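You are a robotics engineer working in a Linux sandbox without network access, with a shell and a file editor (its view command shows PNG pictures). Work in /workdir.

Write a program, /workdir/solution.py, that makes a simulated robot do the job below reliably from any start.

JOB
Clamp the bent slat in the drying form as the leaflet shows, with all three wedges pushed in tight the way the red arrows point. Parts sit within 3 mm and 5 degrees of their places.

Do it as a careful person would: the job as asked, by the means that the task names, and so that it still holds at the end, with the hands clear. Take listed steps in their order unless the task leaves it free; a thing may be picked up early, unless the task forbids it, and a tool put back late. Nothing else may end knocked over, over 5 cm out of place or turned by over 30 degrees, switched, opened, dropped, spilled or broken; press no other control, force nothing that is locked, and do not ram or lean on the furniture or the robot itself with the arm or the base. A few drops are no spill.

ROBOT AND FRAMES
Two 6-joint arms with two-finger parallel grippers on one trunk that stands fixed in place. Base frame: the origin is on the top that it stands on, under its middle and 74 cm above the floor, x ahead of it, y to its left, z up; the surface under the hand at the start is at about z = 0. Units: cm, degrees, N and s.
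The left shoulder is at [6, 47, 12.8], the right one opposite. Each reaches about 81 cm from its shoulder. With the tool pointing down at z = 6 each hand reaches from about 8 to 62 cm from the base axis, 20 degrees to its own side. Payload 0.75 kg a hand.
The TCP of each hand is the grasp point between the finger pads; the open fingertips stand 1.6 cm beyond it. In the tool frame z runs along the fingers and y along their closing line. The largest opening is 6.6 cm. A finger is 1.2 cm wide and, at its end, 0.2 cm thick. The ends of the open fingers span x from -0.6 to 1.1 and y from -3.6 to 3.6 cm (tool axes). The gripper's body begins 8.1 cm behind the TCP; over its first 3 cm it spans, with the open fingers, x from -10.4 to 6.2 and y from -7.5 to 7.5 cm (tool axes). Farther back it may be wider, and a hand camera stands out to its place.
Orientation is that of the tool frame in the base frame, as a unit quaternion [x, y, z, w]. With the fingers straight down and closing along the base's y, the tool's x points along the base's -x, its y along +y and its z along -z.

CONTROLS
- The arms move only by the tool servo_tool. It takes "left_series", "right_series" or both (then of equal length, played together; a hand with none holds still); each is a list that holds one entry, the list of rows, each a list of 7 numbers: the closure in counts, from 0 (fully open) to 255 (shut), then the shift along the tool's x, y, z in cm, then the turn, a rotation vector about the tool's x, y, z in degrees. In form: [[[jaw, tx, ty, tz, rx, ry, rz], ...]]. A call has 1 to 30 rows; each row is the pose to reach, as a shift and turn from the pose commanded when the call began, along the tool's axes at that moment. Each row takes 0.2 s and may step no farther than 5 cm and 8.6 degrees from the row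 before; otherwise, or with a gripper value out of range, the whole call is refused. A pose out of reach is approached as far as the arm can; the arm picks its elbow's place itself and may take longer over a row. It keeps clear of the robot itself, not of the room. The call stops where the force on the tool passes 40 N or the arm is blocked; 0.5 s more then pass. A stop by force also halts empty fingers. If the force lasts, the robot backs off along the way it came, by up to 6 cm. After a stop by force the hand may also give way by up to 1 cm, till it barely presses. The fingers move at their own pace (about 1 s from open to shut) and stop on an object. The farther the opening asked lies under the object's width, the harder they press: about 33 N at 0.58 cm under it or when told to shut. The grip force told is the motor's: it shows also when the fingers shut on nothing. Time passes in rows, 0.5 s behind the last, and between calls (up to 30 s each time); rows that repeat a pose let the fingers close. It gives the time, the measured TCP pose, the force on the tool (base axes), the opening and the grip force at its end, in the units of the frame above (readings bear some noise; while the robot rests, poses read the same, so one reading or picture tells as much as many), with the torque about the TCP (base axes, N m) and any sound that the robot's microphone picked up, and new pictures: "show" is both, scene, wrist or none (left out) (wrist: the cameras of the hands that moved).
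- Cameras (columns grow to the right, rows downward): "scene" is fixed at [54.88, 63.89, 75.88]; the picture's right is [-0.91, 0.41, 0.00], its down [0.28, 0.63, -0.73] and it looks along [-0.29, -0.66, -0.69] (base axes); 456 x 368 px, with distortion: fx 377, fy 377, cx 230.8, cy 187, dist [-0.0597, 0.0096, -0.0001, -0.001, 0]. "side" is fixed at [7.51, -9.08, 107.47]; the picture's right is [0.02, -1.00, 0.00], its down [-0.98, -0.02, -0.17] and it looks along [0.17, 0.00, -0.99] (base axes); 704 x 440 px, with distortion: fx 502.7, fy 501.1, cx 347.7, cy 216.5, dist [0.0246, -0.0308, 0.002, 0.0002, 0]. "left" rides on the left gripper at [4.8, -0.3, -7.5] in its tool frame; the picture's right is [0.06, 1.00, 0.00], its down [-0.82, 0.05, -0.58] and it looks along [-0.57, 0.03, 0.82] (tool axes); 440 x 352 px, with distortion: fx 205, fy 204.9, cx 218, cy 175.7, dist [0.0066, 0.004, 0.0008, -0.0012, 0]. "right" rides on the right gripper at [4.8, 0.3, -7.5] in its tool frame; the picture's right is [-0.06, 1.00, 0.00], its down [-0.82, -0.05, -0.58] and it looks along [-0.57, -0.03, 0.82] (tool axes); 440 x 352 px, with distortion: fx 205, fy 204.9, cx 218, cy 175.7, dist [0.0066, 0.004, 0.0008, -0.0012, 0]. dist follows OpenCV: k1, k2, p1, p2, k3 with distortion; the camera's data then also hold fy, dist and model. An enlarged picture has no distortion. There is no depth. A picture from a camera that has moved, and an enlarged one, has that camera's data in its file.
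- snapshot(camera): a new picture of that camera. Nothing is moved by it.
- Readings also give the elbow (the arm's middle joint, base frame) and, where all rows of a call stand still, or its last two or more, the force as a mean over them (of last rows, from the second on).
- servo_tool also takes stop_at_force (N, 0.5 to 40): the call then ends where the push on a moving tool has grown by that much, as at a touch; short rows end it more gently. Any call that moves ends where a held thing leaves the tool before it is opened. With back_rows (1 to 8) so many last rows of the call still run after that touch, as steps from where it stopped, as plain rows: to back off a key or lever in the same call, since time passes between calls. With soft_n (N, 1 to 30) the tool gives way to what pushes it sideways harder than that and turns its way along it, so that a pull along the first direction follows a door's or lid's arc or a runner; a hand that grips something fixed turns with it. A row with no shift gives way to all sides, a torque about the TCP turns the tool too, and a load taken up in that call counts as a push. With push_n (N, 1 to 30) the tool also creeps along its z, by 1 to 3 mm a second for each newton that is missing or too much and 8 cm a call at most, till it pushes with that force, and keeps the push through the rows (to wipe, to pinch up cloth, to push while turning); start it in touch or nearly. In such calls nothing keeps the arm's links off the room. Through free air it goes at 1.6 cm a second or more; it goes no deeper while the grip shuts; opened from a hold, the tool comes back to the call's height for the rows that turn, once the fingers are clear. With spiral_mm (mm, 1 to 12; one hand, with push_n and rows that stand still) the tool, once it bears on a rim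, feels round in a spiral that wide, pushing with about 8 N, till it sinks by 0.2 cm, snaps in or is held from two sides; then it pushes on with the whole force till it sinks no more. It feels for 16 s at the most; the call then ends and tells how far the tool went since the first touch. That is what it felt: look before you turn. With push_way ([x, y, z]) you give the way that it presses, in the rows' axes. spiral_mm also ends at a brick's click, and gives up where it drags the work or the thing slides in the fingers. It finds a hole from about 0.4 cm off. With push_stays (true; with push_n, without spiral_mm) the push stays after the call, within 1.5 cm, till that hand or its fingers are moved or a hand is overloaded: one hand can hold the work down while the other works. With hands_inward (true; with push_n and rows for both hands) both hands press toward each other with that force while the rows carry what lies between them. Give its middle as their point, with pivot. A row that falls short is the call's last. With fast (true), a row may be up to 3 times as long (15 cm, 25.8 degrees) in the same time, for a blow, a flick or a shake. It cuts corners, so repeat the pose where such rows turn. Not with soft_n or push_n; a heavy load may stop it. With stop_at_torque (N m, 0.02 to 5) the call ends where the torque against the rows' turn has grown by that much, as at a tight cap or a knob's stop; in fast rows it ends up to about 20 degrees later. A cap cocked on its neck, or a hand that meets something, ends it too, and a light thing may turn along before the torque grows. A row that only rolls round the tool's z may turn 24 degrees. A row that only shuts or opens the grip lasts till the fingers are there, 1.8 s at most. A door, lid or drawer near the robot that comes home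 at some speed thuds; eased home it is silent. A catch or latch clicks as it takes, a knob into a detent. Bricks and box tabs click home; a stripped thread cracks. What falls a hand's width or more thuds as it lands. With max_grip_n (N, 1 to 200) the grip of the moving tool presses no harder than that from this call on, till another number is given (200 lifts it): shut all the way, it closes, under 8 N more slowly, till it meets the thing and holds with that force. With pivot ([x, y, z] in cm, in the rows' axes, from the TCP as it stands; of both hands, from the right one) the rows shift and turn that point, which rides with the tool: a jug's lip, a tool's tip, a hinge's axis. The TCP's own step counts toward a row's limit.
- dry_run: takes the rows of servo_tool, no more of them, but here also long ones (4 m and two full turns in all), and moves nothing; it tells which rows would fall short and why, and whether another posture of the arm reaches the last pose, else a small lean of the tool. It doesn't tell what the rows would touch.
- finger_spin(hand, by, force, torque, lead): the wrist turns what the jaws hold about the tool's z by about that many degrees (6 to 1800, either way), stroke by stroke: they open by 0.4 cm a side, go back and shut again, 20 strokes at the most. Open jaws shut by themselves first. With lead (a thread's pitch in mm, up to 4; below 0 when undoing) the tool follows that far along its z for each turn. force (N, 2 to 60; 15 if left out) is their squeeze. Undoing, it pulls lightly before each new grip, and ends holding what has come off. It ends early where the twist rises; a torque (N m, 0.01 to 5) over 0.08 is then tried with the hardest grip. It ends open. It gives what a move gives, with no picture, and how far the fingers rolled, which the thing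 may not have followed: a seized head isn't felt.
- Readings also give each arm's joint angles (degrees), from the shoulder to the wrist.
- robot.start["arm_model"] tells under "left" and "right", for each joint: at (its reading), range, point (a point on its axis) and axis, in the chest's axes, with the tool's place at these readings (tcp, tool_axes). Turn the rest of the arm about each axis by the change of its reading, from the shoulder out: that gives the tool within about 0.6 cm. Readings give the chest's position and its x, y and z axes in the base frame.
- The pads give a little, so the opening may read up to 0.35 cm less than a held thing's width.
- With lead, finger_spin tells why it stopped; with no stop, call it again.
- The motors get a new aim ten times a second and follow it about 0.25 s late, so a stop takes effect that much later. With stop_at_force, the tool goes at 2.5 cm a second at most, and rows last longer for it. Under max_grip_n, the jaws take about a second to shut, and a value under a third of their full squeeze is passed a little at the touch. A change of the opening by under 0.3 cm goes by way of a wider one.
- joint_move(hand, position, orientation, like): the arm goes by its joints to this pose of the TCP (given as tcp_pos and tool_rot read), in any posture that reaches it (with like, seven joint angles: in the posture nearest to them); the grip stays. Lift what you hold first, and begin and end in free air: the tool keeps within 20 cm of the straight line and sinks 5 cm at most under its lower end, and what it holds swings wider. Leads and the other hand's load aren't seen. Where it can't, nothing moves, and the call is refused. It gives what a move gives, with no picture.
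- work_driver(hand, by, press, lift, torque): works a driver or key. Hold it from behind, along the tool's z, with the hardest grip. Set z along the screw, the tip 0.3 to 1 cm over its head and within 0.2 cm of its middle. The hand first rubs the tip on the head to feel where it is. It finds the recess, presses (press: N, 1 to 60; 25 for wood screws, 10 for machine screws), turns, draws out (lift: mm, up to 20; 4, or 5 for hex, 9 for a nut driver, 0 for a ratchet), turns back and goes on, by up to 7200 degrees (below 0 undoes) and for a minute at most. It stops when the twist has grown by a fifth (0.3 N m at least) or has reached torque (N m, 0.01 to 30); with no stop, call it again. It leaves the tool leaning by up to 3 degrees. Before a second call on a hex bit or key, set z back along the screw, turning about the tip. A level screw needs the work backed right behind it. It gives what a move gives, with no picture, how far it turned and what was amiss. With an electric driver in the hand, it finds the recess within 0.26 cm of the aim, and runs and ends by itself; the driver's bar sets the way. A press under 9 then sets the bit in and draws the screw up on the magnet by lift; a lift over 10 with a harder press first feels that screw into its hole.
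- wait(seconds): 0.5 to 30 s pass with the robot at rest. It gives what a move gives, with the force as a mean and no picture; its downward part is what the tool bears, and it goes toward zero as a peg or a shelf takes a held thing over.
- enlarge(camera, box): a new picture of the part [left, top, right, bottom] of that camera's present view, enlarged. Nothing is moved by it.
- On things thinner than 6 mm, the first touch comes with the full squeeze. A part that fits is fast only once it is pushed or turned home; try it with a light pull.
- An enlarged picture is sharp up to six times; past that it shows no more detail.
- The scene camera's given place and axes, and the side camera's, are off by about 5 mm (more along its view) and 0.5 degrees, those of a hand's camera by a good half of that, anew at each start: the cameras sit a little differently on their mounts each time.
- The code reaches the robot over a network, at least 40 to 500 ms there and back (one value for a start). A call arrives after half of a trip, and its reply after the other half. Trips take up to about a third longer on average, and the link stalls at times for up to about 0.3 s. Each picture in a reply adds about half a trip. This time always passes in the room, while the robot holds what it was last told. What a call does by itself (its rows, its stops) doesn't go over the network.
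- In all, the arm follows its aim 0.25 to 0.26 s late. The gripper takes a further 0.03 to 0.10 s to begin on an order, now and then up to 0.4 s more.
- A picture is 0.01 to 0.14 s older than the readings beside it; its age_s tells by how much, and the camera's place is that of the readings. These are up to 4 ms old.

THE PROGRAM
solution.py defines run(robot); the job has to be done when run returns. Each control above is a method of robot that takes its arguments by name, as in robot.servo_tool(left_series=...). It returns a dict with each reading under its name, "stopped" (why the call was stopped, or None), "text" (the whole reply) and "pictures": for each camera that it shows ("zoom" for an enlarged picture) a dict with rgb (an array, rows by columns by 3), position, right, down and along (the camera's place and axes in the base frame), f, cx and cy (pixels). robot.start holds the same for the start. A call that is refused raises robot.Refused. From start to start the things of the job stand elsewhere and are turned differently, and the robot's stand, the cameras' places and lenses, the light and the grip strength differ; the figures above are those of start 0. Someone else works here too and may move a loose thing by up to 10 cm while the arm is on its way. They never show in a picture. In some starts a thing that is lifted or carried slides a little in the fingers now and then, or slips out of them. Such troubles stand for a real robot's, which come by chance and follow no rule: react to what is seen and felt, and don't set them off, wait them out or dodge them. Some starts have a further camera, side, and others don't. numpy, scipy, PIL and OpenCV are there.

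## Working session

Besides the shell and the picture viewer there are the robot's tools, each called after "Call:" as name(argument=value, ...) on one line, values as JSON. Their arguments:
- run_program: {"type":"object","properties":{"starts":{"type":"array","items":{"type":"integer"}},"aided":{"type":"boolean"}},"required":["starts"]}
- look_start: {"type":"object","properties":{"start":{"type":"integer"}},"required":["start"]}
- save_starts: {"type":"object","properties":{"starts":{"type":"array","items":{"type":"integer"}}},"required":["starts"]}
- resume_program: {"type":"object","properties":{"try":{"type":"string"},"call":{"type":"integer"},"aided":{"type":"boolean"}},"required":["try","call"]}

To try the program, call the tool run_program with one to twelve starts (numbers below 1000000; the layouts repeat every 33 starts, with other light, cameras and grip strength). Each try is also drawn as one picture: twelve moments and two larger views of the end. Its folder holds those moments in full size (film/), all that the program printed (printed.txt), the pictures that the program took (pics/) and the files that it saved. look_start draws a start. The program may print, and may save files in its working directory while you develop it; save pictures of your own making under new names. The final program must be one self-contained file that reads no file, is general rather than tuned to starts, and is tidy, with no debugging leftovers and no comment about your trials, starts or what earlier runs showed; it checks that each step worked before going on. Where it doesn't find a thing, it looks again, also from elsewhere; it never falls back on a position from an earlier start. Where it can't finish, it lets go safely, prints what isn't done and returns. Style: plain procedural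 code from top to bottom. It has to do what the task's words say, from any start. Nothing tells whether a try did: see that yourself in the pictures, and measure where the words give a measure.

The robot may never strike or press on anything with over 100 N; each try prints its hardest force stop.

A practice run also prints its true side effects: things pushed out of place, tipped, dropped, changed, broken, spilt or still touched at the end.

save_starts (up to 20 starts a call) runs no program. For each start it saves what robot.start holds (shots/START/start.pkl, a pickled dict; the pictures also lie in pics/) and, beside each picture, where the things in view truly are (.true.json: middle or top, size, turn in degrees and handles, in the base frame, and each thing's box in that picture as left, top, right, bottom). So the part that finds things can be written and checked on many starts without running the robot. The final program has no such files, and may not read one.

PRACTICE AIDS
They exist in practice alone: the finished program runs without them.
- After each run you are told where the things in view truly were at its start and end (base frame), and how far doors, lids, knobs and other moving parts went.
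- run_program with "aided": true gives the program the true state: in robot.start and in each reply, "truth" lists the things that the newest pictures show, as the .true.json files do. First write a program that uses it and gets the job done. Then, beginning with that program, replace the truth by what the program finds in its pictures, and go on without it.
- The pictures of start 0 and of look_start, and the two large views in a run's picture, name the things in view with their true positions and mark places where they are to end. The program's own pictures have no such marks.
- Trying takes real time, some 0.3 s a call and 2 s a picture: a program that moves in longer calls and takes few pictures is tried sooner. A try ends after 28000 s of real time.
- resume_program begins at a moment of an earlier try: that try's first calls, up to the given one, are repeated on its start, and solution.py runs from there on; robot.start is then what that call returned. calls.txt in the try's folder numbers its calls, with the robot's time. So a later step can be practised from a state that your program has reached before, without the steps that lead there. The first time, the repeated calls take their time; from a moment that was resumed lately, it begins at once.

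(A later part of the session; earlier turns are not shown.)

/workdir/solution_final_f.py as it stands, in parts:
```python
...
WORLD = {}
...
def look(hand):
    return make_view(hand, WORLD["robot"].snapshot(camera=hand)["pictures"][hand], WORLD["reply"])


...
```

View /tmp/a.png

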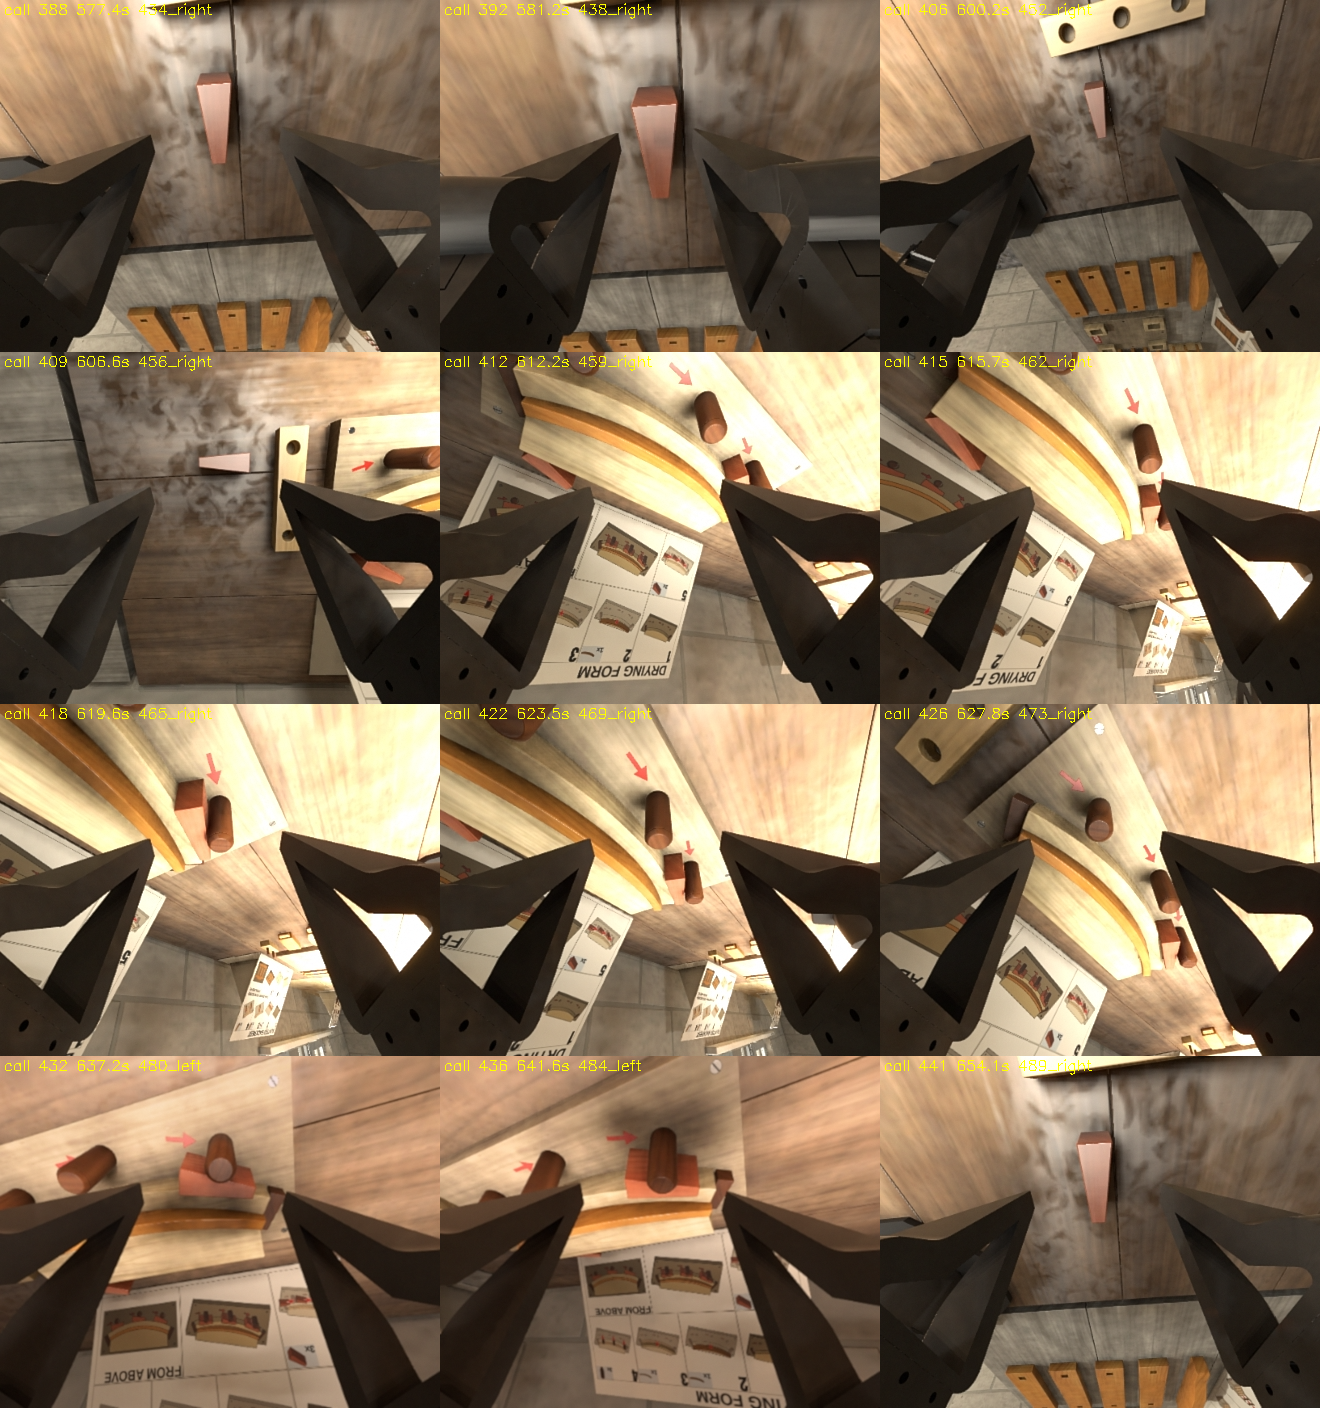

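View /tmp/b.png

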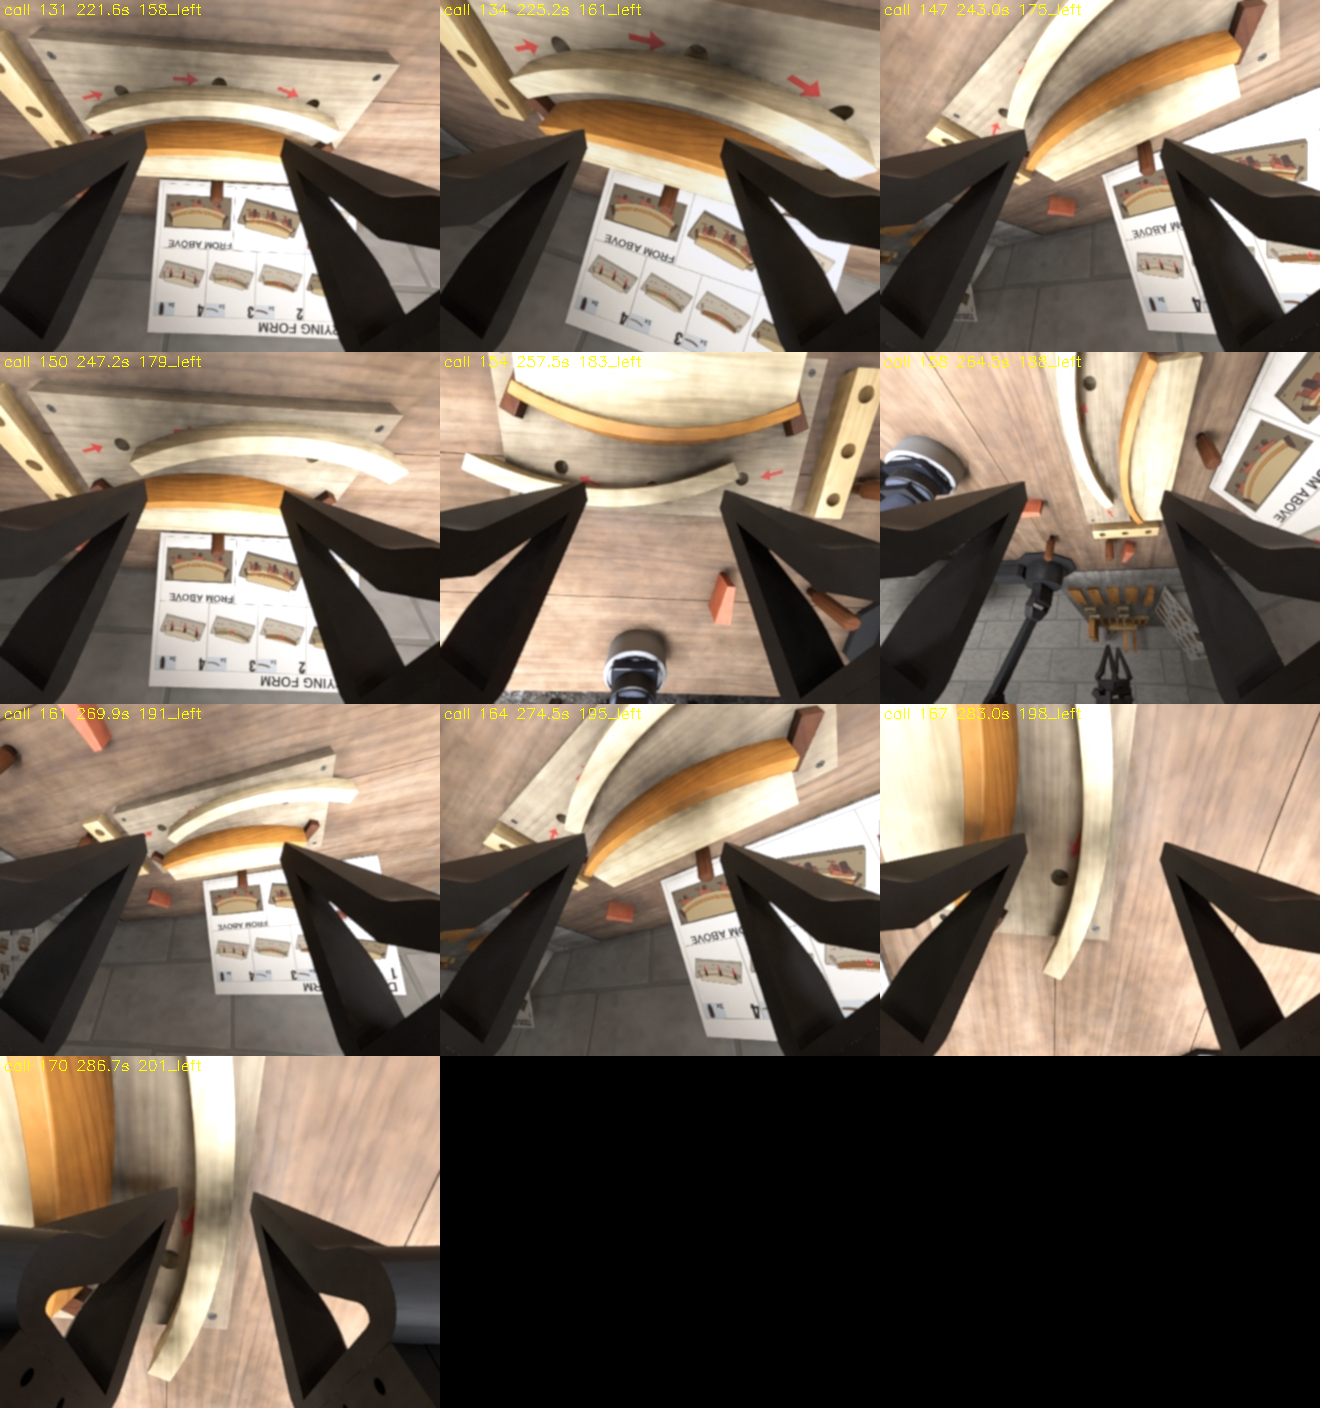

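```bash
cd /workdir && md5sum solution.py solution_final_f.py && wc -l solution.py && grep -n "def measure_in_hand" -A60 src/60_handling.py
```

```text
bc1bee9298900f26215e8d7a038f0f91  solution.py
bc1bee9298900f26215e8d7a038f0f91  solution_final_f.py
2283 solution.py
184:def measure_in_hand(hand):
185-    """Sees how the part now sits in the fingers, where it may have slid down or swung; gives the view."""
186-    thing, view = WORLD["held"][hand], look(hand)
187-    check_hold(hand)
188-    start, tip = thing["in_hand"], shift(FINGERTIP)
189-    thing["pose"] = tool_pose(hand) @ start
190-    views, swing = with_close_up(view, thing), 6 if thing["kind"] in BANDS else 12
191-
192-    def place(trial, seen):
193-        return tool_in_camera(seen, WORLD["calibration"]) @ tip @ twist(trial) @ inv(tip) @ start
194-
195-    edges, covariance = SHAPES[thing["kind"]]["edges"], np.diag(np.square([0.3, 0.06, 0.3, 2, 4, 2]))
196-    priors = [np.r_[-slide * view["tool"][2, :3], 0, angle, 0]
197-              for slide, angle in itertools.product((0, 0.6, 1.2, 1.8), swing * np.arange(-2, 3))]
198-    fits = [fit_edges(views, thing["kind"], edges, place, prior, covariance, 0.45) for prior in priors]
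199-    numbers, _, share, found = max(fits, key=lambda fit: fit[2] * fit[3] ** 0.5 * (1 - 0.05 * norm(fit[0][:3])))
200-    if share < 0.68 or found < 15:
201-        raise Trouble(f"the {thing['kind']} can't be made out in the hand")
202-    thing["in_hand"] = tip @ twist(numbers) @ inv(tip) @ start
203-    thing["pose"] = tool_pose(hand) @ thing["in_hand"]
204-    return view
205-
206-
207-def tool_for(hand, placed):
208-    return placed @ inv(WORLD["held"][hand]["in_hand"])
209-
210-
211-def carry_over(hand, placed, height):
212-    """Brings the held part over a pose, and corrects for how it sits in the hand and how the form is seen."""
213-    travel(hand, above(tool_for(hand, placed), height))
214-    drift = align_on_form(measure_in_hand(hand))
215-    move(hand, above(tool_for(hand, drift @ placed), height))
216-    return drift
217-
218-
219-def lower(hand, placed, tolerance, point=(0, 0, 0), step=1.2):
220-    """Moves the held part to a pose in free air, exact to a tolerance at one of its points."""
221-    tool = tool_for(hand, placed)
222-    if move(hand, tool, step)["stopped"]:
223-        raise Trouble(f"the {WORLD['held'][hand]['kind']} met something on its way down")
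224-    settle(hand, tool, tolerance, apply(WORLD["held"][hand]["in_hand"], point), 4)
225-    check_hold(hand)
226-
227-
228-def sinks_to(hand, placed, beyond, allowed):
229-    """Lowers the held part by feel and tells whether it gets there; if it stops early, it may have slid in the hand."""
230-    if feel_down(hand, tool_for(hand, placed), beyond) < allowed:
231-        return True
232-    measure_in_hand(hand)
233-    return feel_down(hand, tool_for(hand, placed), beyond) < allowed
234-
235-
236-def touch_down(hand, placed, beyond=0.25):
237-    """Lowers the held part till it rests, which has to be about at this pose."""
238-    if not sinks_to(hand, placed, beyond, 0.9):
239-        raise Trouble(f"the {WORLD['held'][hand]['kind']} comes to rest too high")
240-    check_hold(hand)
241-
242-
243-def let_go(hand, placed):
244-    """Opens the fingers a little and draws them up and off; gives the part, now taken to be at that pose.
```

```bash
cd /workdir && python3 - <<'E'
p='src/60_handling.py'
s=open(p).read()
old='''    """Sees how the part now sits in the fingers, where it may have slid down or swung; gives the view."""
    thing, view = WORLD["held"][hand], look(hand)'''
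new='''    """Sees how the part now sits in the fingers, where it may have slid down or swung; gives the view.

    A wedge seen from its top hardly shows a swing, so none is assumed as long as that fits the picture.
    """
    thing, view = WORLD["held"][hand], look(hand)'''
assert s.count(old)==1
s=s.replace(old,new)
old='''0.45) for prior in priors]
    numbers, _, share, found = max('''
new='''0.45) for prior in priors]
    if thing["kind"] == "wedge":
        fits = [fit for fit in fits if abs(fit[0][4]) < 4 and fit[2] > 0.8] or fits
    numbers, _, share, found = max('''
assert s.count(old)==1
s=s.replace(old,new)
open(p,'w').write(s)
E
dev/build.sh && awk 'length>120' solution.py | wc -l && python3 -c "import ast;ast.parse(open('solution.py').read())" && cp solution.py solution_final_g.py && diff solution_final_f.py solution_final_g.py; md5sum solution.py
```

```text
0
1834c1834,1837
<     """Sees how the part now sits in the fingers, where it may have slid down or swung; gives the view."""
---
>     """Sees how the part now sits in the fingers, where it may have slid down or swung; gives the view.
> 
>     A wedge seen from its top hardly shows a swing, so none is assumed as long as that fits the picture.
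>     """
1847a1851,1852
>     if thing["kind"] == "wedge":
>         fits = [fit for fit in fits if abs(fit[0][4]) < 4 and fit[2] > 0.8] or fits
809560c0677d137390de1651ff79c3da  solution.py
```

Call:
run_program(starts=[169,173,178,179,185,186,191,192,193,194,195,199])

```text
start 169: the program ran to its end; ended at 1079 s after 704 calls; force stops 0; side effects: none; picture: runs/074_start169/film.png
truly, at the start (base frame, cm): bent slat middle [23.2, 21.7, 2.6], turned -169.0 degrees; curved clamping block middle [33.6, 34.6, 1.5], turned 170.0 degrees; bench dog middle [35.7, -20.9, 3.8], turned -180.0 degrees; wedge middle [35.4, -33.8, 2.1], turned 148.0 degrees; bench dog middle [50.0, -28.5, 3.8], turned 148.0 degrees; wedge middle [45.7, -39.6, 2.1], turned -52.0 degrees; bench dog middle [15.6, -16.5, 3.8], turned -48.0 degrees; wedge middle [49.1, -11.3, 2.1], turned 86.0 degrees; dog stand middle [35.0, -25.0, 1.3], turned -90.0 degrees; leaflet middle [62.7, -1.3, 13.3], turned -90.0 degrees
truly, at the end (base frame, cm): bent slat middle [36.5, -1.5, 5.4], turned -90.0 degrees; curved clamping block middle [35.0, -1.5, 4.3], turned -90.0 degrees; bench dog middle [29.3, -1.2, 4.6], turned -22.0 degrees; wedge middle [31.4, -1.3, 4.9], turned -96.0 degrees; bench dog middle [31.1, 10.0, 4.6], turned 103.0 degrees; wedge middle [33.1, 9.2, 4.9], turned -114.0 degrees; bench dog middle [30.9, -12.5, 4.6], turned 11.0 degrees; wedge middle [33.0, -11.8, 4.9], turned -78.0 degrees; dog stand middle [35.0, -25.0, 1.3], turned -90.0 degrees; wide splat middle [31.2, 64.7, 1.0], turned -1.0 degrees; narrow slat middle [22.5, 64.7, 1.0], turned 2.0 degrees; narrow slat middle [39.7, 64.7, 1.0], turned -3.0 degrees; round peg middle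 [47.0, 64.0, 2.3], turned -90.0 degrees; peg stand middle [47.0, 66.5, 0.9], turned -90.0 degrees
trouble: the left arm was stopped on its way: stopped in row 8 (left hand): the held thing left the tool; the commanded pose is now the measured one
trouble: the wedge isn't in the fingers as it should be
the slat is clamped

start 173: the program ran to its end; ended at 970 s after 640 calls; force stops 0; side effects: none; picture: runs/074_start173/film.png
truly, at the start (base frame, cm): bent slat middle [37.5, 19.6, 2.6], turned 11.0 degrees; curved clamping block middle [37.0, 35.1, 1.5], turned -19.0 degrees; bench dog middle [19.2, -24.9, 3.8], turned -172.0 degrees; wedge middle [46.8, -28.7, 2.1], turned -88.0 degrees; bench dog middle [21.3, 1.9, 3.8], turned 103.0 degrees; wedge middle [28.0, -32.0, 2.1], turned 32.0 degrees; bench dog middle [53.5, -36.4, 3.8], turned 121.0 degrees; wedge middle [23.8, -41.6, 2.1], turned -59.0 degrees; dog stand middle [35.0, -25.0, 1.3], turned -90.0 degrees; leaflet middle [62.7, -1.5, 13.3], turned -90.0 degrees
truly, at the end (base frame, cm): bent slat middle [36.5, -1.7, 5.4], turned -90.0 degrees; curved clamping block middle [35.0, -1.6, 4.3], turned -90.0 degrees; bench dog middle [29.3, -1.3, 4.6], turned -124.0 degrees; wedge middle [33.1, 9.2, 4.9], turned -114.0 degrees; bench dog middle [31.1, 9.9, 4.6], turned 130.0 degrees; wedge middle [33.0, -11.8, 4.9], turned -78.0 degrees; bench dog middle [31.0, -12.4, 4.6], turned 87.0 degrees; wedge middle [31.4, -1.3, 4.9], turned -95.0 degrees; dog stand middle [35.0, -25.0, 1.3], turned -90.0 degrees; wide splat middle [31.2, 64.7, 1.0], turned -1.0 degrees; narrow slat middle [22.5, 64.7, 1.0], turned 2.0 degrees; narrow slat middle [39.7, 64.7, 1.0],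 turned -3.0 degrees; round peg middle [47.0, 64.0, 2.3], turned -90.0 degrees; peg stand middle [47.0, 66.5, 0.9], turned -90.0 degrees; round peg middle [47.0, 69.0, 2.3], turned -90.0 degrees
the slat is clamped

start 178: the program ran to its end; ended at 919 s after 594 calls; force stops 0; side effects: none; picture: runs/074_start178/film.png
truly, at the start (base frame, cm): bent slat middle [18.9, 3.2, 2.6], turned -93.0 degrees; curved clamping block middle [31.8, 34.6, 1.5], turned -177.0 degrees; bench dog middle [47.8, -25.4, 3.8], turned 175.0 degrees; wedge middle [10.7, -25.8, 2.1], turned -136.0 degrees; bench dog middle [19.1, -14.7, 3.8], turned -177.0 degrees; wedge middle [30.8, -38.8, 2.1], turned 131.0 degrees; bench dog middle [14.0, -35.5, 3.8], turned 119.0 degrees; wedge middle [52.7, -31.1, 2.1], turned 80.0 degrees; round peg middle [47.0, 64.0, 2.3], turned -90.0 degrees; narrow slat middle [39.7, 64.7, 1.0], turned -3.0 degrees; wide splat middle [31.2, 64.7, 1.0], turned -1.0 degrees; peg stand middle [47.0, 66.5, 0.9], turned -90.0 degrees; round peg middle [47.0, 69.0, 2.3], turned -90.0 degrees; dog stand middle [35.0, -25.0, 1.3], turned -90.0 degrees; narrow slat middle [22.5, 64.7, 1.0], turned 2.0 degrees
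truly, at the end (base frame, cm): bent slat middle [36.5, -1.3, 5.4], turned -90.0 degrees; curved clamping block middle [35.0, -1.7, 4.3], turned -90.0 degrees; bench dog middle [31.1, 10.0, 4.6], turned 149.0 degrees; wedge middle [31.4, -1.3, 4.9], turned -95.0 degrees; bench dog middle [29.3, -1.2, 4.6], turned -56.0 degrees; wedge middle [33.1, 9.2, 4.9], turned -113.0 degrees; bench dog middle [30.9, -12.4, 4.6], turned -164.0 degrees; wedge middle [33.0, -11.9, 4.9], turned -77.0 degrees; dog stand middle [35.0, -25.0, 1.3], turned -90.0 degrees; wide splat middle [31.2, 64.7, 1.0], turned -1.0 degrees; narrow slat middle [22.5, 64.7, 1.0], turned 2.0 degrees; narrow slat middle [39.7, 64.7, 1.0], turned -3.0 degrees; round peg middle [47.0, 64.0, 2.3], turned -90.0 degrees; peg stand middle [47.0, 66.5, 0.9], turned -90.0 degrees
the slat is clamped

start 179: the program ran to its end; ended at 994 s after 632 calls; force stops 0; side effects: none; picture: runs/074_start179/film.png
truly, at the start (base frame, cm): bent slat middle [28.9, 15.8, 2.6], turned 173.0 degrees; curved clamping block middle [31.2, 33.9, 1.5], turned -32.0 degrees; bench dog middle [12.9, -22.7, 3.8], turned -29.0 degrees; wedge middle [32.6, -40.1, 2.1], turned 14.0 degrees; bench dog middle [39.3, -38.1, 3.8], turned -102.0 degrees; wedge middle [1.9, -15.7, 2.1], turned 48.0 degrees; bench dog middle [14.2, -11.8, 3.8], turned 120.0 degrees; wedge middle [10.9, -31.8, 2.1], turned 33.0 degrees; round peg middle [42.0, 59.0, 2.3], turned -90.0 degrees; narrow slat middle [34.7, 59.7, 1.0], turned -3.0 degrees; peg stand middle [42.0, 61.5, 0.9], turned -90.0 degrees; dog stand middle [30.0, -30.0, 1.3], turned -90.0 degrees; round peg middle [42.0, 64.0, 2.3], turned -90.0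 degrees; wide splat middle [26.2, 59.7, 1.0], turned -1.0 degrees; narrow slat middle [17.5, 59.7, 1.0], turned 2.0 degrees; leaflet middle [54.8, -16.7, 13.3], turned -84.0 degrees
truly, at the end (base frame, cm): bent slat middle [31.5, -6.4, 5.4], turned -90.0 degrees; curved clamping block middle [30.0, -6.3, 4.3], turned -90.0 degrees; bench dog middle [26.0, -17.5, 4.6], turned 12.0 degrees; wedge middle [28.0, -16.9, 4.9], turned -78.0 degrees; bench dog middle [26.1, 5.0, 4.6], turned -145.0 degrees; wedge middle [28.1, 4.2, 4.9], turned -114.0 degrees; bench dog middle [24.3, -6.2, 4.6], turned 172.0 degrees; wedge middle [26.4, -6.3, 4.9], turned -96.0 degrees; dog stand middle [30.0, -30.0, 1.3], turned -90.0 degrees; wide splat middle [26.2, 59.7, 1.0], turned -1.0 degrees; narrow slat middle [34.7, 59.7, 1.0], turned -3.0 degrees; narrow slat middle [17.5, 59.7, 1.0], turned 2.0 degrees; peg stand middle [42.0, 61.5, 0.9], turned -90.0 degrees; round peg middle [42.0, 64.0, 2.3], turned -90.0 degrees; leaflet middle [54.8, -16.7, 13.3], turned -84.0 degrees
the slat is clamped

start 185: the program ran to its end; ended at 1217 s after 713 calls; force stops 0; side effects: none; picture: runs/074_start185/film.png
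truly, at the start (base frame, cm): bent slat middle [24.1, 18.9, 2.6], turned -171.0 degrees; curved clamping block middle [40.3, 33.4, 1.5], turned -6.0 degrees; bench dog middle [14.3, 8.3, 1.2], turned -110.0 degrees; wedge middle [31.6, -42.4, 2.1], turned -29.0 degrees; bench dog middle [19.8, 4.8, 1.2], turned 96.0 degrees; wedge middle [17.8, -8.6, 2.1], turned 89.0 degrees; bench dog middle [30.5, -22.3, 3.3], turned -38.0 degrees; wedge middle [55.0, -35.8, 2.1], turned 138.0 degrees; dog stand middle [35.0, -25.0, 1.3], turned -90.0 degrees; leaflet middle [56.4, -3.7, 13.3], turned -93.0 degrees
truly, at the end (base frame, cm): bent slat middle [36.5, -1.7, 5.4], turned -90.0 degrees; curved clamping block middle [35.0, -1.7, 4.3], turned -90.0 degrees; bench dog middle [31.0, -12.5, 4.6], turned 102.0 degrees; wedge middle [31.4, -1.3, 4.9], turned -95.0 degrees; bench dog middle [29.3, -1.2, 4.6], turned -79.0 degrees; wedge middle [33.1, 9.2, 4.9], turned -113.0 degrees; bench dog middle [31.1, 9.9, 4.6], turned 113.0 degrees; wedge middle [33.0, -11.9, 4.9], turned -77.0 degrees; dog stand middle [35.0, -25.1, 1.3], turned -90.0 degrees; wide splat middle [31.2, 64.7, 1.0], turned -1.0 degrees; narrow slat middle [22.5, 64.7, 1.0], turned 2.0 degrees; narrow slat middle [39.7, 64.7, 1.0], turned -3.0 degrees; peg stand middle [47.0, 66.5, 0.9], turned -90.0 degrees
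trouble: the wedge isn't in the fingers as it should be
the slat is clamped

start 186: the program ran to its end; ended at 583 s after 360 calls; force stops 0; side effects: none; picture: runs/074_start186/film.png
truly, at the start (base frame, cm): bent slat middle [23.4, 26.3, 2.6], turned -165.0 degrees; curved clamping block middle [34.9, 37.0, 1.5], turned -179.0 degrees; bench dog middle [39.4, -14.4, 3.8], turned -161.0 degrees; wedge middle [32.3, -44.1, 2.1], turned 55.0 degrees; bench dog middle [8.8, -8.0, 3.8], turned -73.0 degrees; wedge middle [3.3, -19.4, 2.1], turned 109.0 degrees; bench dog middle [18.4, -40.9, 3.8], turned 117.0 degrees; wedge middle [37.8, -33.6, 2.1], turned 113.0 degrees; dog stand middle [25.0, -25.0, 1.3], turned -90.0 degrees; round peg middle [37.0, 64.0, 2.3], turned -90.0 degrees; peg stand middle [37.0, 66.5, 0.9], turned -90.0 degrees; narrow slat middle [29.7, 64.7, 1.0], turned -3.0 degrees; round peg middle [37.0, 69.0, 2.3], turned -90.0 degrees; wide splat middle [21.2, 64.7, 1.0], turned -1.0 degrees; leaflet middle [52.7, -1.5, 13.3], turned -90.0 degrees; narrow slat middle [12.5, 64.7, 1.0], turned 2.0 degrees
truly, at the end (base frame, cm): bent slat middle [26.5, -1.5, 5.4], turned -90.0 degrees; curved clamping block middle [25.0, -1.5, 4.3], turned -90.0 degrees; bench dog middle [21.1, 9.9, 4.6], turned -172.0 degrees; wedge middle [32.3, -44.1, 2.1], turned 55.0 degrees; bench dog middle [14.6, -2.4, 1.2], turned 8.0 degrees; wedge middle [3.3, -19.4, 2.1], turned 109.0 degrees; bench dog middle [19.3, -1.2, 4.6], turned -68.0 degrees; wedge middle [37.8, -33.6, 2.1], turned 113.0 degrees; dog stand middle [25.0, -25.0, 1.3], turned -90.0 degrees; round peg middle [37.0, 64.0, 2.3], turned -90.0 degrees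; narrow slat middle [29.7, 64.7, 1.0], turned -3.0 degrees; wide splat middle [21.2, 64.7, 1.0], turned -1.0 degrees; peg stand middle [37.0, 66.5, 0.9], turned -90.0 degrees; round peg middle [37.0, 69.0, 2.3], turned -90.0 degrees; narrow slat middle [12.5, 64.7, 1.0], turned 2.0 degrees
trouble: the slat isn't seen at its place
trouble: there is no way to grip the dog and bring it to its place
trouble: there is no way to grip the dog and bring it to its place
trouble: there is no way to grip the dog and bring it to its place
trouble: there is no way to grip the dog and bring it to its place
not done: dog 3, wedge 1, wedge 2, wedge 3

start 191: the program ran to its end; ended at 741 s after 549 calls; force stops 0; side effects: none; picture: runs/074_start191/film.png
truly, at the start (base frame, cm): bent slat middle [35.3, 16.6, 2.6], turned -180.0 degrees; curved clamping block middle [44.5, 29.0, 1.5], turned -175.0 degrees; bench dog middle [22.0, -23.5, 3.8], turned 50.0 degrees; wedge middle [45.3, -38.6, 2.1], turned -164.0 degrees; bench dog middle [47.2, -30.4, 3.8], turned 24.0 degrees; wedge middle [13.0, -33.8, 2.1], turned 41.0 degrees; bench dog middle [22.8, -45.8, 3.8], turned -166.0 degrees; wedge middle [19.3, -11.3, 2.1], turned -5.0 degrees; dog stand middle [35.0, -30.0, 1.3], turned -90.0 degrees; round peg middle [47.0, 59.0, 2.3], turned -90.0 degrees; narrow slat middle [39.7, 59.7, 1.0], turned -3.0 degrees; wide splat middle [31.2, 59.7, 1.0], turned -1.0 degrees; peg stand middle [47.0, 61.5, 0.9], turned -90.0 degrees; round peg middle [47.0, 64.0, 2.3], turned -90.0 degrees; narrow slat middle [22.5, 59.7, 1.0], turned 2.0 degrees; leaflet middle [62.1, -14.2, 13.3], turned -92.0 degrees
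truly, at the end (base frame, cm): bent slat middle [36.5, -6.5, 5.4], turned -90.0 degrees; curved clamping block middle [35.0, -6.7, 4.3], turned -90.0 degrees; bench dog middle [31.0, -17.4, 4.6], turned -132.0 degrees; wedge middle [31.4, -6.3, 4.9], turned -95.0 degrees; bench dog middle [29.3, -6.3, 4.6], turned -56.0 degrees; wedge middle [33.0, -16.9, 4.9], turned -77.0 degrees; bench dog middle [31.1, 4.9, 4.6], turned 127.0 degrees; wedge middle [33.1, 4.2, 4.9], turned -113.0 degrees; dog stand middle [35.0, -30.0, 1.3], turned -90.0 degrees; wide splat middle [31.2, 59.7, 1.0], turned -1.0 degrees; narrow slat middle [22.5, 59.7, 1.0], turned 2.0 degrees; narrow slat middle [39.7, 59.7, 1.0], turned -3.0 degrees; peg stand middle [47.0, 61.5, 0.9], turned -90.0 degrees; round peg middle [47.0, 64.0, 2.3], turned -90.0 degrees
the slat is clamped

start 192: the program ran to its end; ended at 937 s after 655 calls; force stops 0; side effects: none; picture: runs/074_start192/film.png
truly, at the start (base frame, cm): bent slat middle [19.4, 23.4, 2.6], turned 172.0 degrees; curved clamping block middle [34.8, 36.5, 1.5], turned 19.0 degrees; bench dog middle [4.6, -26.4, 1.2], turned -101.0 degrees; wedge middle [51.7, -31.4, 2.1], turned 174.0 degrees; bench dog middle [37.2, -28.3, 3.8], turned 2.0 degrees; wedge middle [-0.9, -30.0, 2.1], turned 35.0 degrees; bench dog middle [34.2, -23.1, 3.8], turned -159.0 degrees; wedge middle [6.8, -17.6, 2.1], turned 82.0 degrees; leaflet middle [50.2, -3.6, 13.3], turned -90.0 degrees; dog stand middle [18.4, -27.7, 1.3], turned -101.0 degrees
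truly, at the end (base frame, cm): bent slat middle [26.5, -1.7, 5.4], turned -90.0 degrees; curved clamping block middle [25.0, -1.4, 4.3], turned -90.0 degrees; bench dog middle [20.9, -12.4, 4.6], turned 103.0 degrees; wedge middle [21.4, -1.3, 4.9], turned -96.0 degrees; bench dog middle [19.3, -1.2, 4.6], turned -101.0 degrees; wedge middle [23.1, 9.2, 4.9], turned -114.0 degrees; bench dog middle [21.1, 9.9, 4.6], turned 122.0 degrees; wedge middle [23.0, -11.8, 4.9], turned -78.0 degrees; dog stand middle [18.4, -27.7, 1.3], turned -101.0 degrees; narrow slat middle [29.7, 64.7, 1.0], turned -3.0 degrees; wide splat middle [21.2, 64.7, 1.0], turned -1.0 degrees; peg stand middle [37.0, 66.5, 0.9], turned -90.0 degrees; narrow slat middle [12.5, 64.7, 1.0], turned 2.0 degrees
the slat is clamped

start 193: the program ran to its end; ended at 863 s after 650 calls; force stops 0; side effects: none; picture: runs/074_start193/film.png
truly, at the start (base frame, cm): bent slat middle [31.2, 21.7, 2.6], turned -174.0 degrees; curved clamping block middle [47.7, 32.1, 1.5], turned 179.0 degrees; bench dog middle [24.1, -17.8, 3.8], turned 34.0 degrees; wedge middle [30.1, -34.4, 2.1], turned 87.0 degrees; bench dog middle [49.7, -24.2, 3.8], turned 70.0 degrees; wedge middle [46.6, -11.7, 2.1], turned -117.0 degrees; bench dog middle [47.0, 5.1, 3.8], turned -40.0 degrees; wedge middle [46.6, -32.9, 2.1], turned 175.0 degrees; dog stand middle [35.0, -25.0, 1.3], turned -90.0 degrees; leaflet middle [61.6, 2.3, 13.3], turned -90.0 degrees
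truly, at the end (base frame, cm): bent slat middle [36.5, -1.4, 5.4], turned -90.0 degrees; curved clamping block middle [35.0, -1.7, 4.3], turned -90.0 degrees; bench dog middle [29.3, -1.2, 4.6], turned -35.0 degrees; wedge middle [33.1, 9.2, 4.9], turned -113.0 degrees; bench dog middle [31.0, -12.4, 4.6], turned 18.0 degrees; wedge middle [33.0, -11.9, 4.9], turned -77.0 degrees; bench dog middle [31.1, 10.0, 4.6], turned 7.0 degrees; wedge middle [31.4, -1.3, 4.9], turned -95.0 degrees; dog stand middle [35.0, -25.0, 1.3], turned -90.0 degrees; wide splat middle [31.2, 64.7, 1.0], turned -1.0 degrees; narrow slat middle [22.5, 64.7, 1.0], turned 2.0 degrees; narrow slat middle [39.7, 64.7, 1.0], turned -3.0 degrees; peg stand middle [47.0, 66.5, 0.9], turned -90.0 degrees; round peg middle [47.0, 69.0, 2.3], turned -90.0 degrees
the slat is clamped

start 194: the program ran to its end; ended at 1043 s after 623 calls; force stops 0; side effects: none; picture: runs/074_start194/film.png
truly, at the start (base frame, cm): bent slat middle [30.0, 21.6, 2.6], turned -179.0 degrees; curved clamping block middle [34.2, 40.8, 1.5], turned 39.0 degrees; bench dog middle [45.8, -12.5, 3.8], turned 66.0 degrees; wedge middle [23.7, -45.9, 2.1], turned -23.0 degrees; bench dog middle [20.7, -2.6, 3.8], turned -102.0 degrees; wedge middle [52.9, -35.8, 2.1], turned -23.0 degrees; bench dog middle [16.7, -21.6, 3.8], turned 101.0 degrees; wedge middle [11.2, -2.1, 2.1], turned -6.0 degrees; dog stand middle [35.0, -25.0, 1.3], turned -90.0 degrees; leaflet middle [61.9, -0.7, 13.3], turned -89.0 degrees
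truly, at the end (base frame, cm): bent slat middle [36.5, -1.4, 5.4], turned -90.0 degrees; curved clamping block middle [35.0, -1.7, 4.3], turned -90.0 degrees; bench dog middle [30.9, -12.4, 4.6], turned 62.0 degrees; wedge middle [31.4, -1.3, 4.9], turned -95.0 degrees; bench dog middle [31.1, 10.0, 4.6], turned -32.0 degrees; wedge middle [33.0, -11.9, 4.9], turned -77.0 degrees; bench dog middle [29.3, -1.2, 4.6], turned -163.0 degrees; wedge middle [33.1, 9.3, 4.9], turned -113.0 degrees; dog stand middle [35.0, -25.0, 1.3], turned -90.0 degrees; wide splat middle [31.2, 64.7, 1.0], turned -1.0 degrees; narrow slat middle [22.5, 64.7, 1.0], turned 2.0 degrees; narrow slat middle [39.7, 64.7, 1.0], turned -3.0 degrees; round peg middle [47.0, 64.0, 2.3], turned -90.0 degrees; peg stand middle [47.0, 66.5, 0.9], turned -90.0 degrees; round peg middle [47.0, 69.0, 2.3], turned -90.0 degrees
the slat is clamped

start 195: the program ran to its end; ended at 893 s after 668 calls; force stops 0; side effects: none; picture: runs/074_start195/film.png
truly, at the start (base frame, cm): bent slat middle [31.3, 23.5, 2.6], turned -168.0 degrees; curved clamping block middle [36.7, 41.1, 1.5], turned 29.0 degrees; bench dog middle [48.9, 4.5, 1.2], turned 88.0 degrees; wedge middle [16.2, -35.4, 2.1], turned 7.0 degrees; bench dog middle [17.8, -17.6, 3.8], turned -123.0 degrees; wedge middle [47.1, -11.3, 2.1], turned -68.0 degrees; bench dog middle [36.1, -22.3, 3.4], turned 57.0 degrees; wedge middle [46.9, -44.1, 2.1], turned 66.0 degrees; dog stand middle [35.0, -25.0, 1.3], turned -90.0 degrees; leaflet middle [62.6, -10.9, 13.3], turned -90.0 degrees
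truly, at the end (base frame, cm): bent slat middle [36.5, -1.3, 5.4], turned -90.0 degrees; curved clamping block middle [35.0, -1.6, 4.3], turned -90.0 degrees; bench dog middle [31.0, -12.5, 4.6], turned 15.0 degrees; wedge middle [31.4, -1.3, 4.9], turned -96.0 degrees; bench dog middle [29.3, -1.2, 4.6], turned -2.0 degrees; wedge middle [33.0, -11.9, 4.9], turned -78.0 degrees; bench dog middle [31.1, 9.9, 4.6], turned -146.0 degrees; wedge middle [33.1, 9.2, 4.9], turned -114.0 degrees; dog stand middle [35.0, -25.1, 1.3], turned -90.0 degrees; wide splat middle [31.2, 64.7, 1.0], turned -1.0 degrees; narrow slat middle [22.5, 64.7, 1.0], turned 2.0 degrees; narrow slat middle [39.7, 64.7, 1.0], turned -3.0 degrees; peg stand middle [47.0, 66.5, 0.9], turned -90.0 degrees
the slat is clamped

start 199: the program ran to its end; ended at 1211 s after 698 calls; force stops 0; side effects: none; picture: runs/074_start199/film.png
truly, at the start (base frame, cm): bent slat middle [30.4, 16.4, 2.6], turned -162.0 degrees; curved clamping block middle [32.4, 33.7, 1.5], turned -8.0 degrees; bench dog middle [48.5, -20.8, 1.2], turned -89.0 degrees; wedge middle [21.7, -38.4, 2.1], turned -46.0 degrees; bench dog middle [47.6, -30.3, 3.8], turned -77.0 degrees; wedge middle [21.1, -22.0, 2.1], turned -100.0 degrees; bench dog middle [47.5, -13.0, 3.8], turned -175.0 degrees; wedge middle [41.4, -45.1, 2.1], turned -72.0 degrees; dog stand middle [35.0, -35.0, 1.3], turned -90.0 degrees; leaflet middle [62.2, -12.7, 13.3], turned -90.0 degrees
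truly, at the end (base frame, cm): bent slat middle [36.5, -11.7, 5.4], turned -90.0 degrees; curved clamping block middle [35.0, -11.5, 4.3], turned -90.0 degrees; bench dog middle [31.0, -22.4, 4.6], turned -37.0 degrees; wedge middle [33.1, -0.8, 4.9], turned -114.0 degrees; bench dog middle [31.1, -0.1, 4.6], turned -121.0 degrees; wedge middle [33.0, -21.8, 4.9], turned -78.0 degrees; bench dog middle [29.3, -11.2, 4.6], turned 146.0 degrees; wedge middle [31.4, -11.4, 4.9], turned -95.0 degrees; dog stand middle [35.0, -35.0, 1.3], turned -90.0 degrees; wide splat middle [31.2, 54.7, 1.0], turned -1.0 degrees; narrow slat middle [22.5, 54.7, 1.0], turned 2.0 degrees; narrow slat middle [39.7, 54.7, 1.0], turned -3.0 degrees; peg stand middle [47.0, 56.5, 0.9], turned -90.0 degrees
trouble: the wedge isn't in the fingers as it should be
the slat is clamped
```

```bash
cd /workdir && cat runs/074_start186/printed.txt | head -30; wc -l runs/074_start186/calls.txt; sed -n 150,360p runs/074_start186/calls.txt | cut -c1-170; ls runs/074_start186/pics | wc -l
```

```text
trouble: the slat isn't seen at its place
trouble: there is no way to grip the dog and bring it to its place
trouble: there is no way to grip the dog and bring it to its place
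trouble: there is no way to grip the dog and bring it to its place
trouble: there is no way to grip the dog and bring it to its place
not done: dog 3, wedge 1, wedge 2, wedge 3
360 runs/074_start186/calls.txt
150 260.9 s servo_tool
151 261.2 s snapshot
152 262.6 s servo_tool
153 263.7 s servo_tool
154 264.9 s servo_tool
155 266.1 s servo_tool
156 267.3 s servo_tool
157 268.2 s servo_tool
158 269.2 s servo_tool
159 270.2 s servo_tool
160 272.0 s servo_tool
161 273.8 s servo_tool
162 278.9 s servo_tool
163 279.1 s snapshot
164 280.7 s servo_tool
165 282.5 s servo_tool
166 283.6 s servo_tool
167 284.9 s servo_tool
168 286.0 s servo_tool
169 287.2 s servo_tool
170 288.4 s servo_tool
171 290.0 s servo_tool
172 292.5 s servo_tool
173 294.5 s servo_tool
174 299.3 s servo_tool
175 299.6 s snapshot
176 301.3 s servo_tool
177 303.1 s servo_tool
178 303.4 s snapshot
179 305.8 s servo_tool
180 307.1 s servo_tool
181 308.3 s servo_tool
182 309.4 s servo_tool
183 310.6 s servo_tool
184 311.8 s servo_tool
185 312.9 s servo_tool
186 313.8 s servo_tool
187 314.8 s servo_tool
188 316.2 s servo_tool
189 317.8 s servo_tool
190 319.4 s servo_tool
191 321.0 s servo_tool
192 322.6 s servo_tool
193 323.8 s servo_tool
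194 325.0 s servo_tool
195 326.2 s servo_tool
196 327.4 s servo_tool
197 328.6 s servo_tool
198 329.7 s servo_tool
199 331.8 s servo_tool
200 334.0 s servo_tool
201 335.8 s servo_tool
202 336.1 s snapshot
203 342.8 s servo_tool
204 344.2 s servo_tool
205 345.1 s joint_move
206 348.9 s servo_tool
207 349.2 s snapshot
208 349.6 s enlarge
209 351.6 s servo_tool
210 353.2 s servo_tool
211 353.5 s snapshot
212 353.9 s enlarge
213 355.3 s servo_tool
214 356.5 s servo_tool
215 357.6 s servo_tool
216 358.9 s servo_tool
217 360.0 s servo_tool
218 361.8 s servo_tool
219 363.6 s servo_tool
220 368.1 s servo_tool
221 368.3 s snapshot
222 368.7 s enlarge
223 370.2 s servo_tool
224 371.4 s servo_tool
225 371.7 s snapshot
226 372.1 s enlarge
227 373.9 s servo_tool
228 375.1 s servo_tool
229 376.2 s servo_tool
230 377.4 s servo_tool
231 378.6 s servo_tool
232 379.8 s servo_tool
233 381.0 s servo_tool
234 382.1 s servo_tool
235 383.3 s servo_tool
236 383.6 s snapshot
237 384.0 s enlarge
238 385.9 s servo_tool
239 388.4 s servo_tool
240 391.1 s servo_tool
241 392.5 s servo_tool
242 392.7 s snapshot
243 393.2 s enlarge
244 395.8 s servo_tool
245 400.1 s servo_tool
246 400.4 s snapshot
247 400.8 s enlarge
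248 402.8 s servo_tool
249 404.4 s servo_tool
250 404.6 s snapshot
251 405.0 s enlarge
252 406.2 s servo_tool
253 407.3 s servo_tool
254 408.5 s servo_tool
255 409.7 s servo_tool
256 410.9 s servo_tool
257 412.1 s servo_tool
258 413.1 s servo_tool
259 414.1 s servo_tool
260 415.9 s servo_tool
261 417.6 s servo_tool
262 424.6 s servo_tool
263 427.0 s servo_tool
264 427.3 s snapshot
265 427.7 s enlarge
266 429.2 s servo_tool
267 430.5 s servo_tool
268 430.8 s snapshot
269 431.2 s enlarge
270 433.2 s servo_tool
271 434.7 s servo_tool
272 436.0 s servo_tool
273 437.2 s servo_tool
274 438.4 s servo_tool
275 439.5 s servo_tool
276 440.7 s servo_tool
277 441.9 s servo_tool
278 442.1 s snapshot
279 442.5 s enlarge
280 444.5 s servo_tool
281 447.1 s servo_tool
282 448.9 s servo_tool
283 450.5 s servo_tool
284 450.8 s snapshot
285 451.2 s enlarge
286 453.1 s servo_tool
287 458.5 s servo_tool
288 458.8 s snapshot
289 459.2 s enlarge
290 460.9 s servo_tool
291 464.3 s servo_tool
292 464.6 s snapshot
293 466.1 s servo_tool
294 471.7 s servo_tool
295 472.0 s snapshot
296 475.1 s servo_tool
297 476.1 s joint_move
298 477.9 s servo_tool
299 478.2 s snapshot
300 479.8 s servo_tool
301 484.6 s servo_tool
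302 484.9 s snapshot
303 486.9 s servo_tool
304 490.3 s servo_tool
305 490.6 s snapshot
306 492.3 s servo_tool
307 498.7 s servo_tool
308 501.1 s servo_tool
309 501.4 s snapshot
310 503.1 s servo_tool
311 506.5 s servo_tool
312 506.8 s snapshot
313 507.2 s enlarge
314 509.0 s servo_tool
315 510.7 s servo_tool
316 511.1 s snapshot
317 511.5 s enlarge
318 514.3 s servo_tool
319 515.3 s joint_move
320 516.9 s servo_tool
321 517.2 s snapshot
322 518.7 s servo_tool
323 523.6 s servo_tool
324 523.9 s snapshot
325 525.8 s servo_tool
326 527.8 s servo_tool
327 528.0 s snapshot
328 529.8 s servo_tool
329 533.4 s servo_tool
330 533.6 s snapshot
331 535.4 s servo_tool
332 538.8 s servo_tool
333 539.1 s snapshot
334 539.5 s enlarge
335 541.2 s servo_tool
336 543.2 s servo_tool
337 543.5 s snapshot
338 543.9 s enlarge
339 546.7 s servo_tool
340 547.7 s joint_move
341 549.5 s servo_tool
342 549.8 s snapshot
343 551.4 s servo_tool
344 556.2 s servo_tool
345 556.5 s snapshot
346 558.4 s servo_tool
347 560.4 s servo_tool
348 560.7 s snapshot
349 562.4 s servo_tool
350 566.0 s servo_tool
351 566.2 s snapshot
352 567.9 s servo_tool
353 571.3 s servo_tool
354 571.6 s snapshot
355 572.0 s enlarge
356 573.8 s servo_tool
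357 575.6 s servo_tool
358 575.9 s snapshot
359 576.3 s enlarge
360 582.4 s servo_tool
192
```

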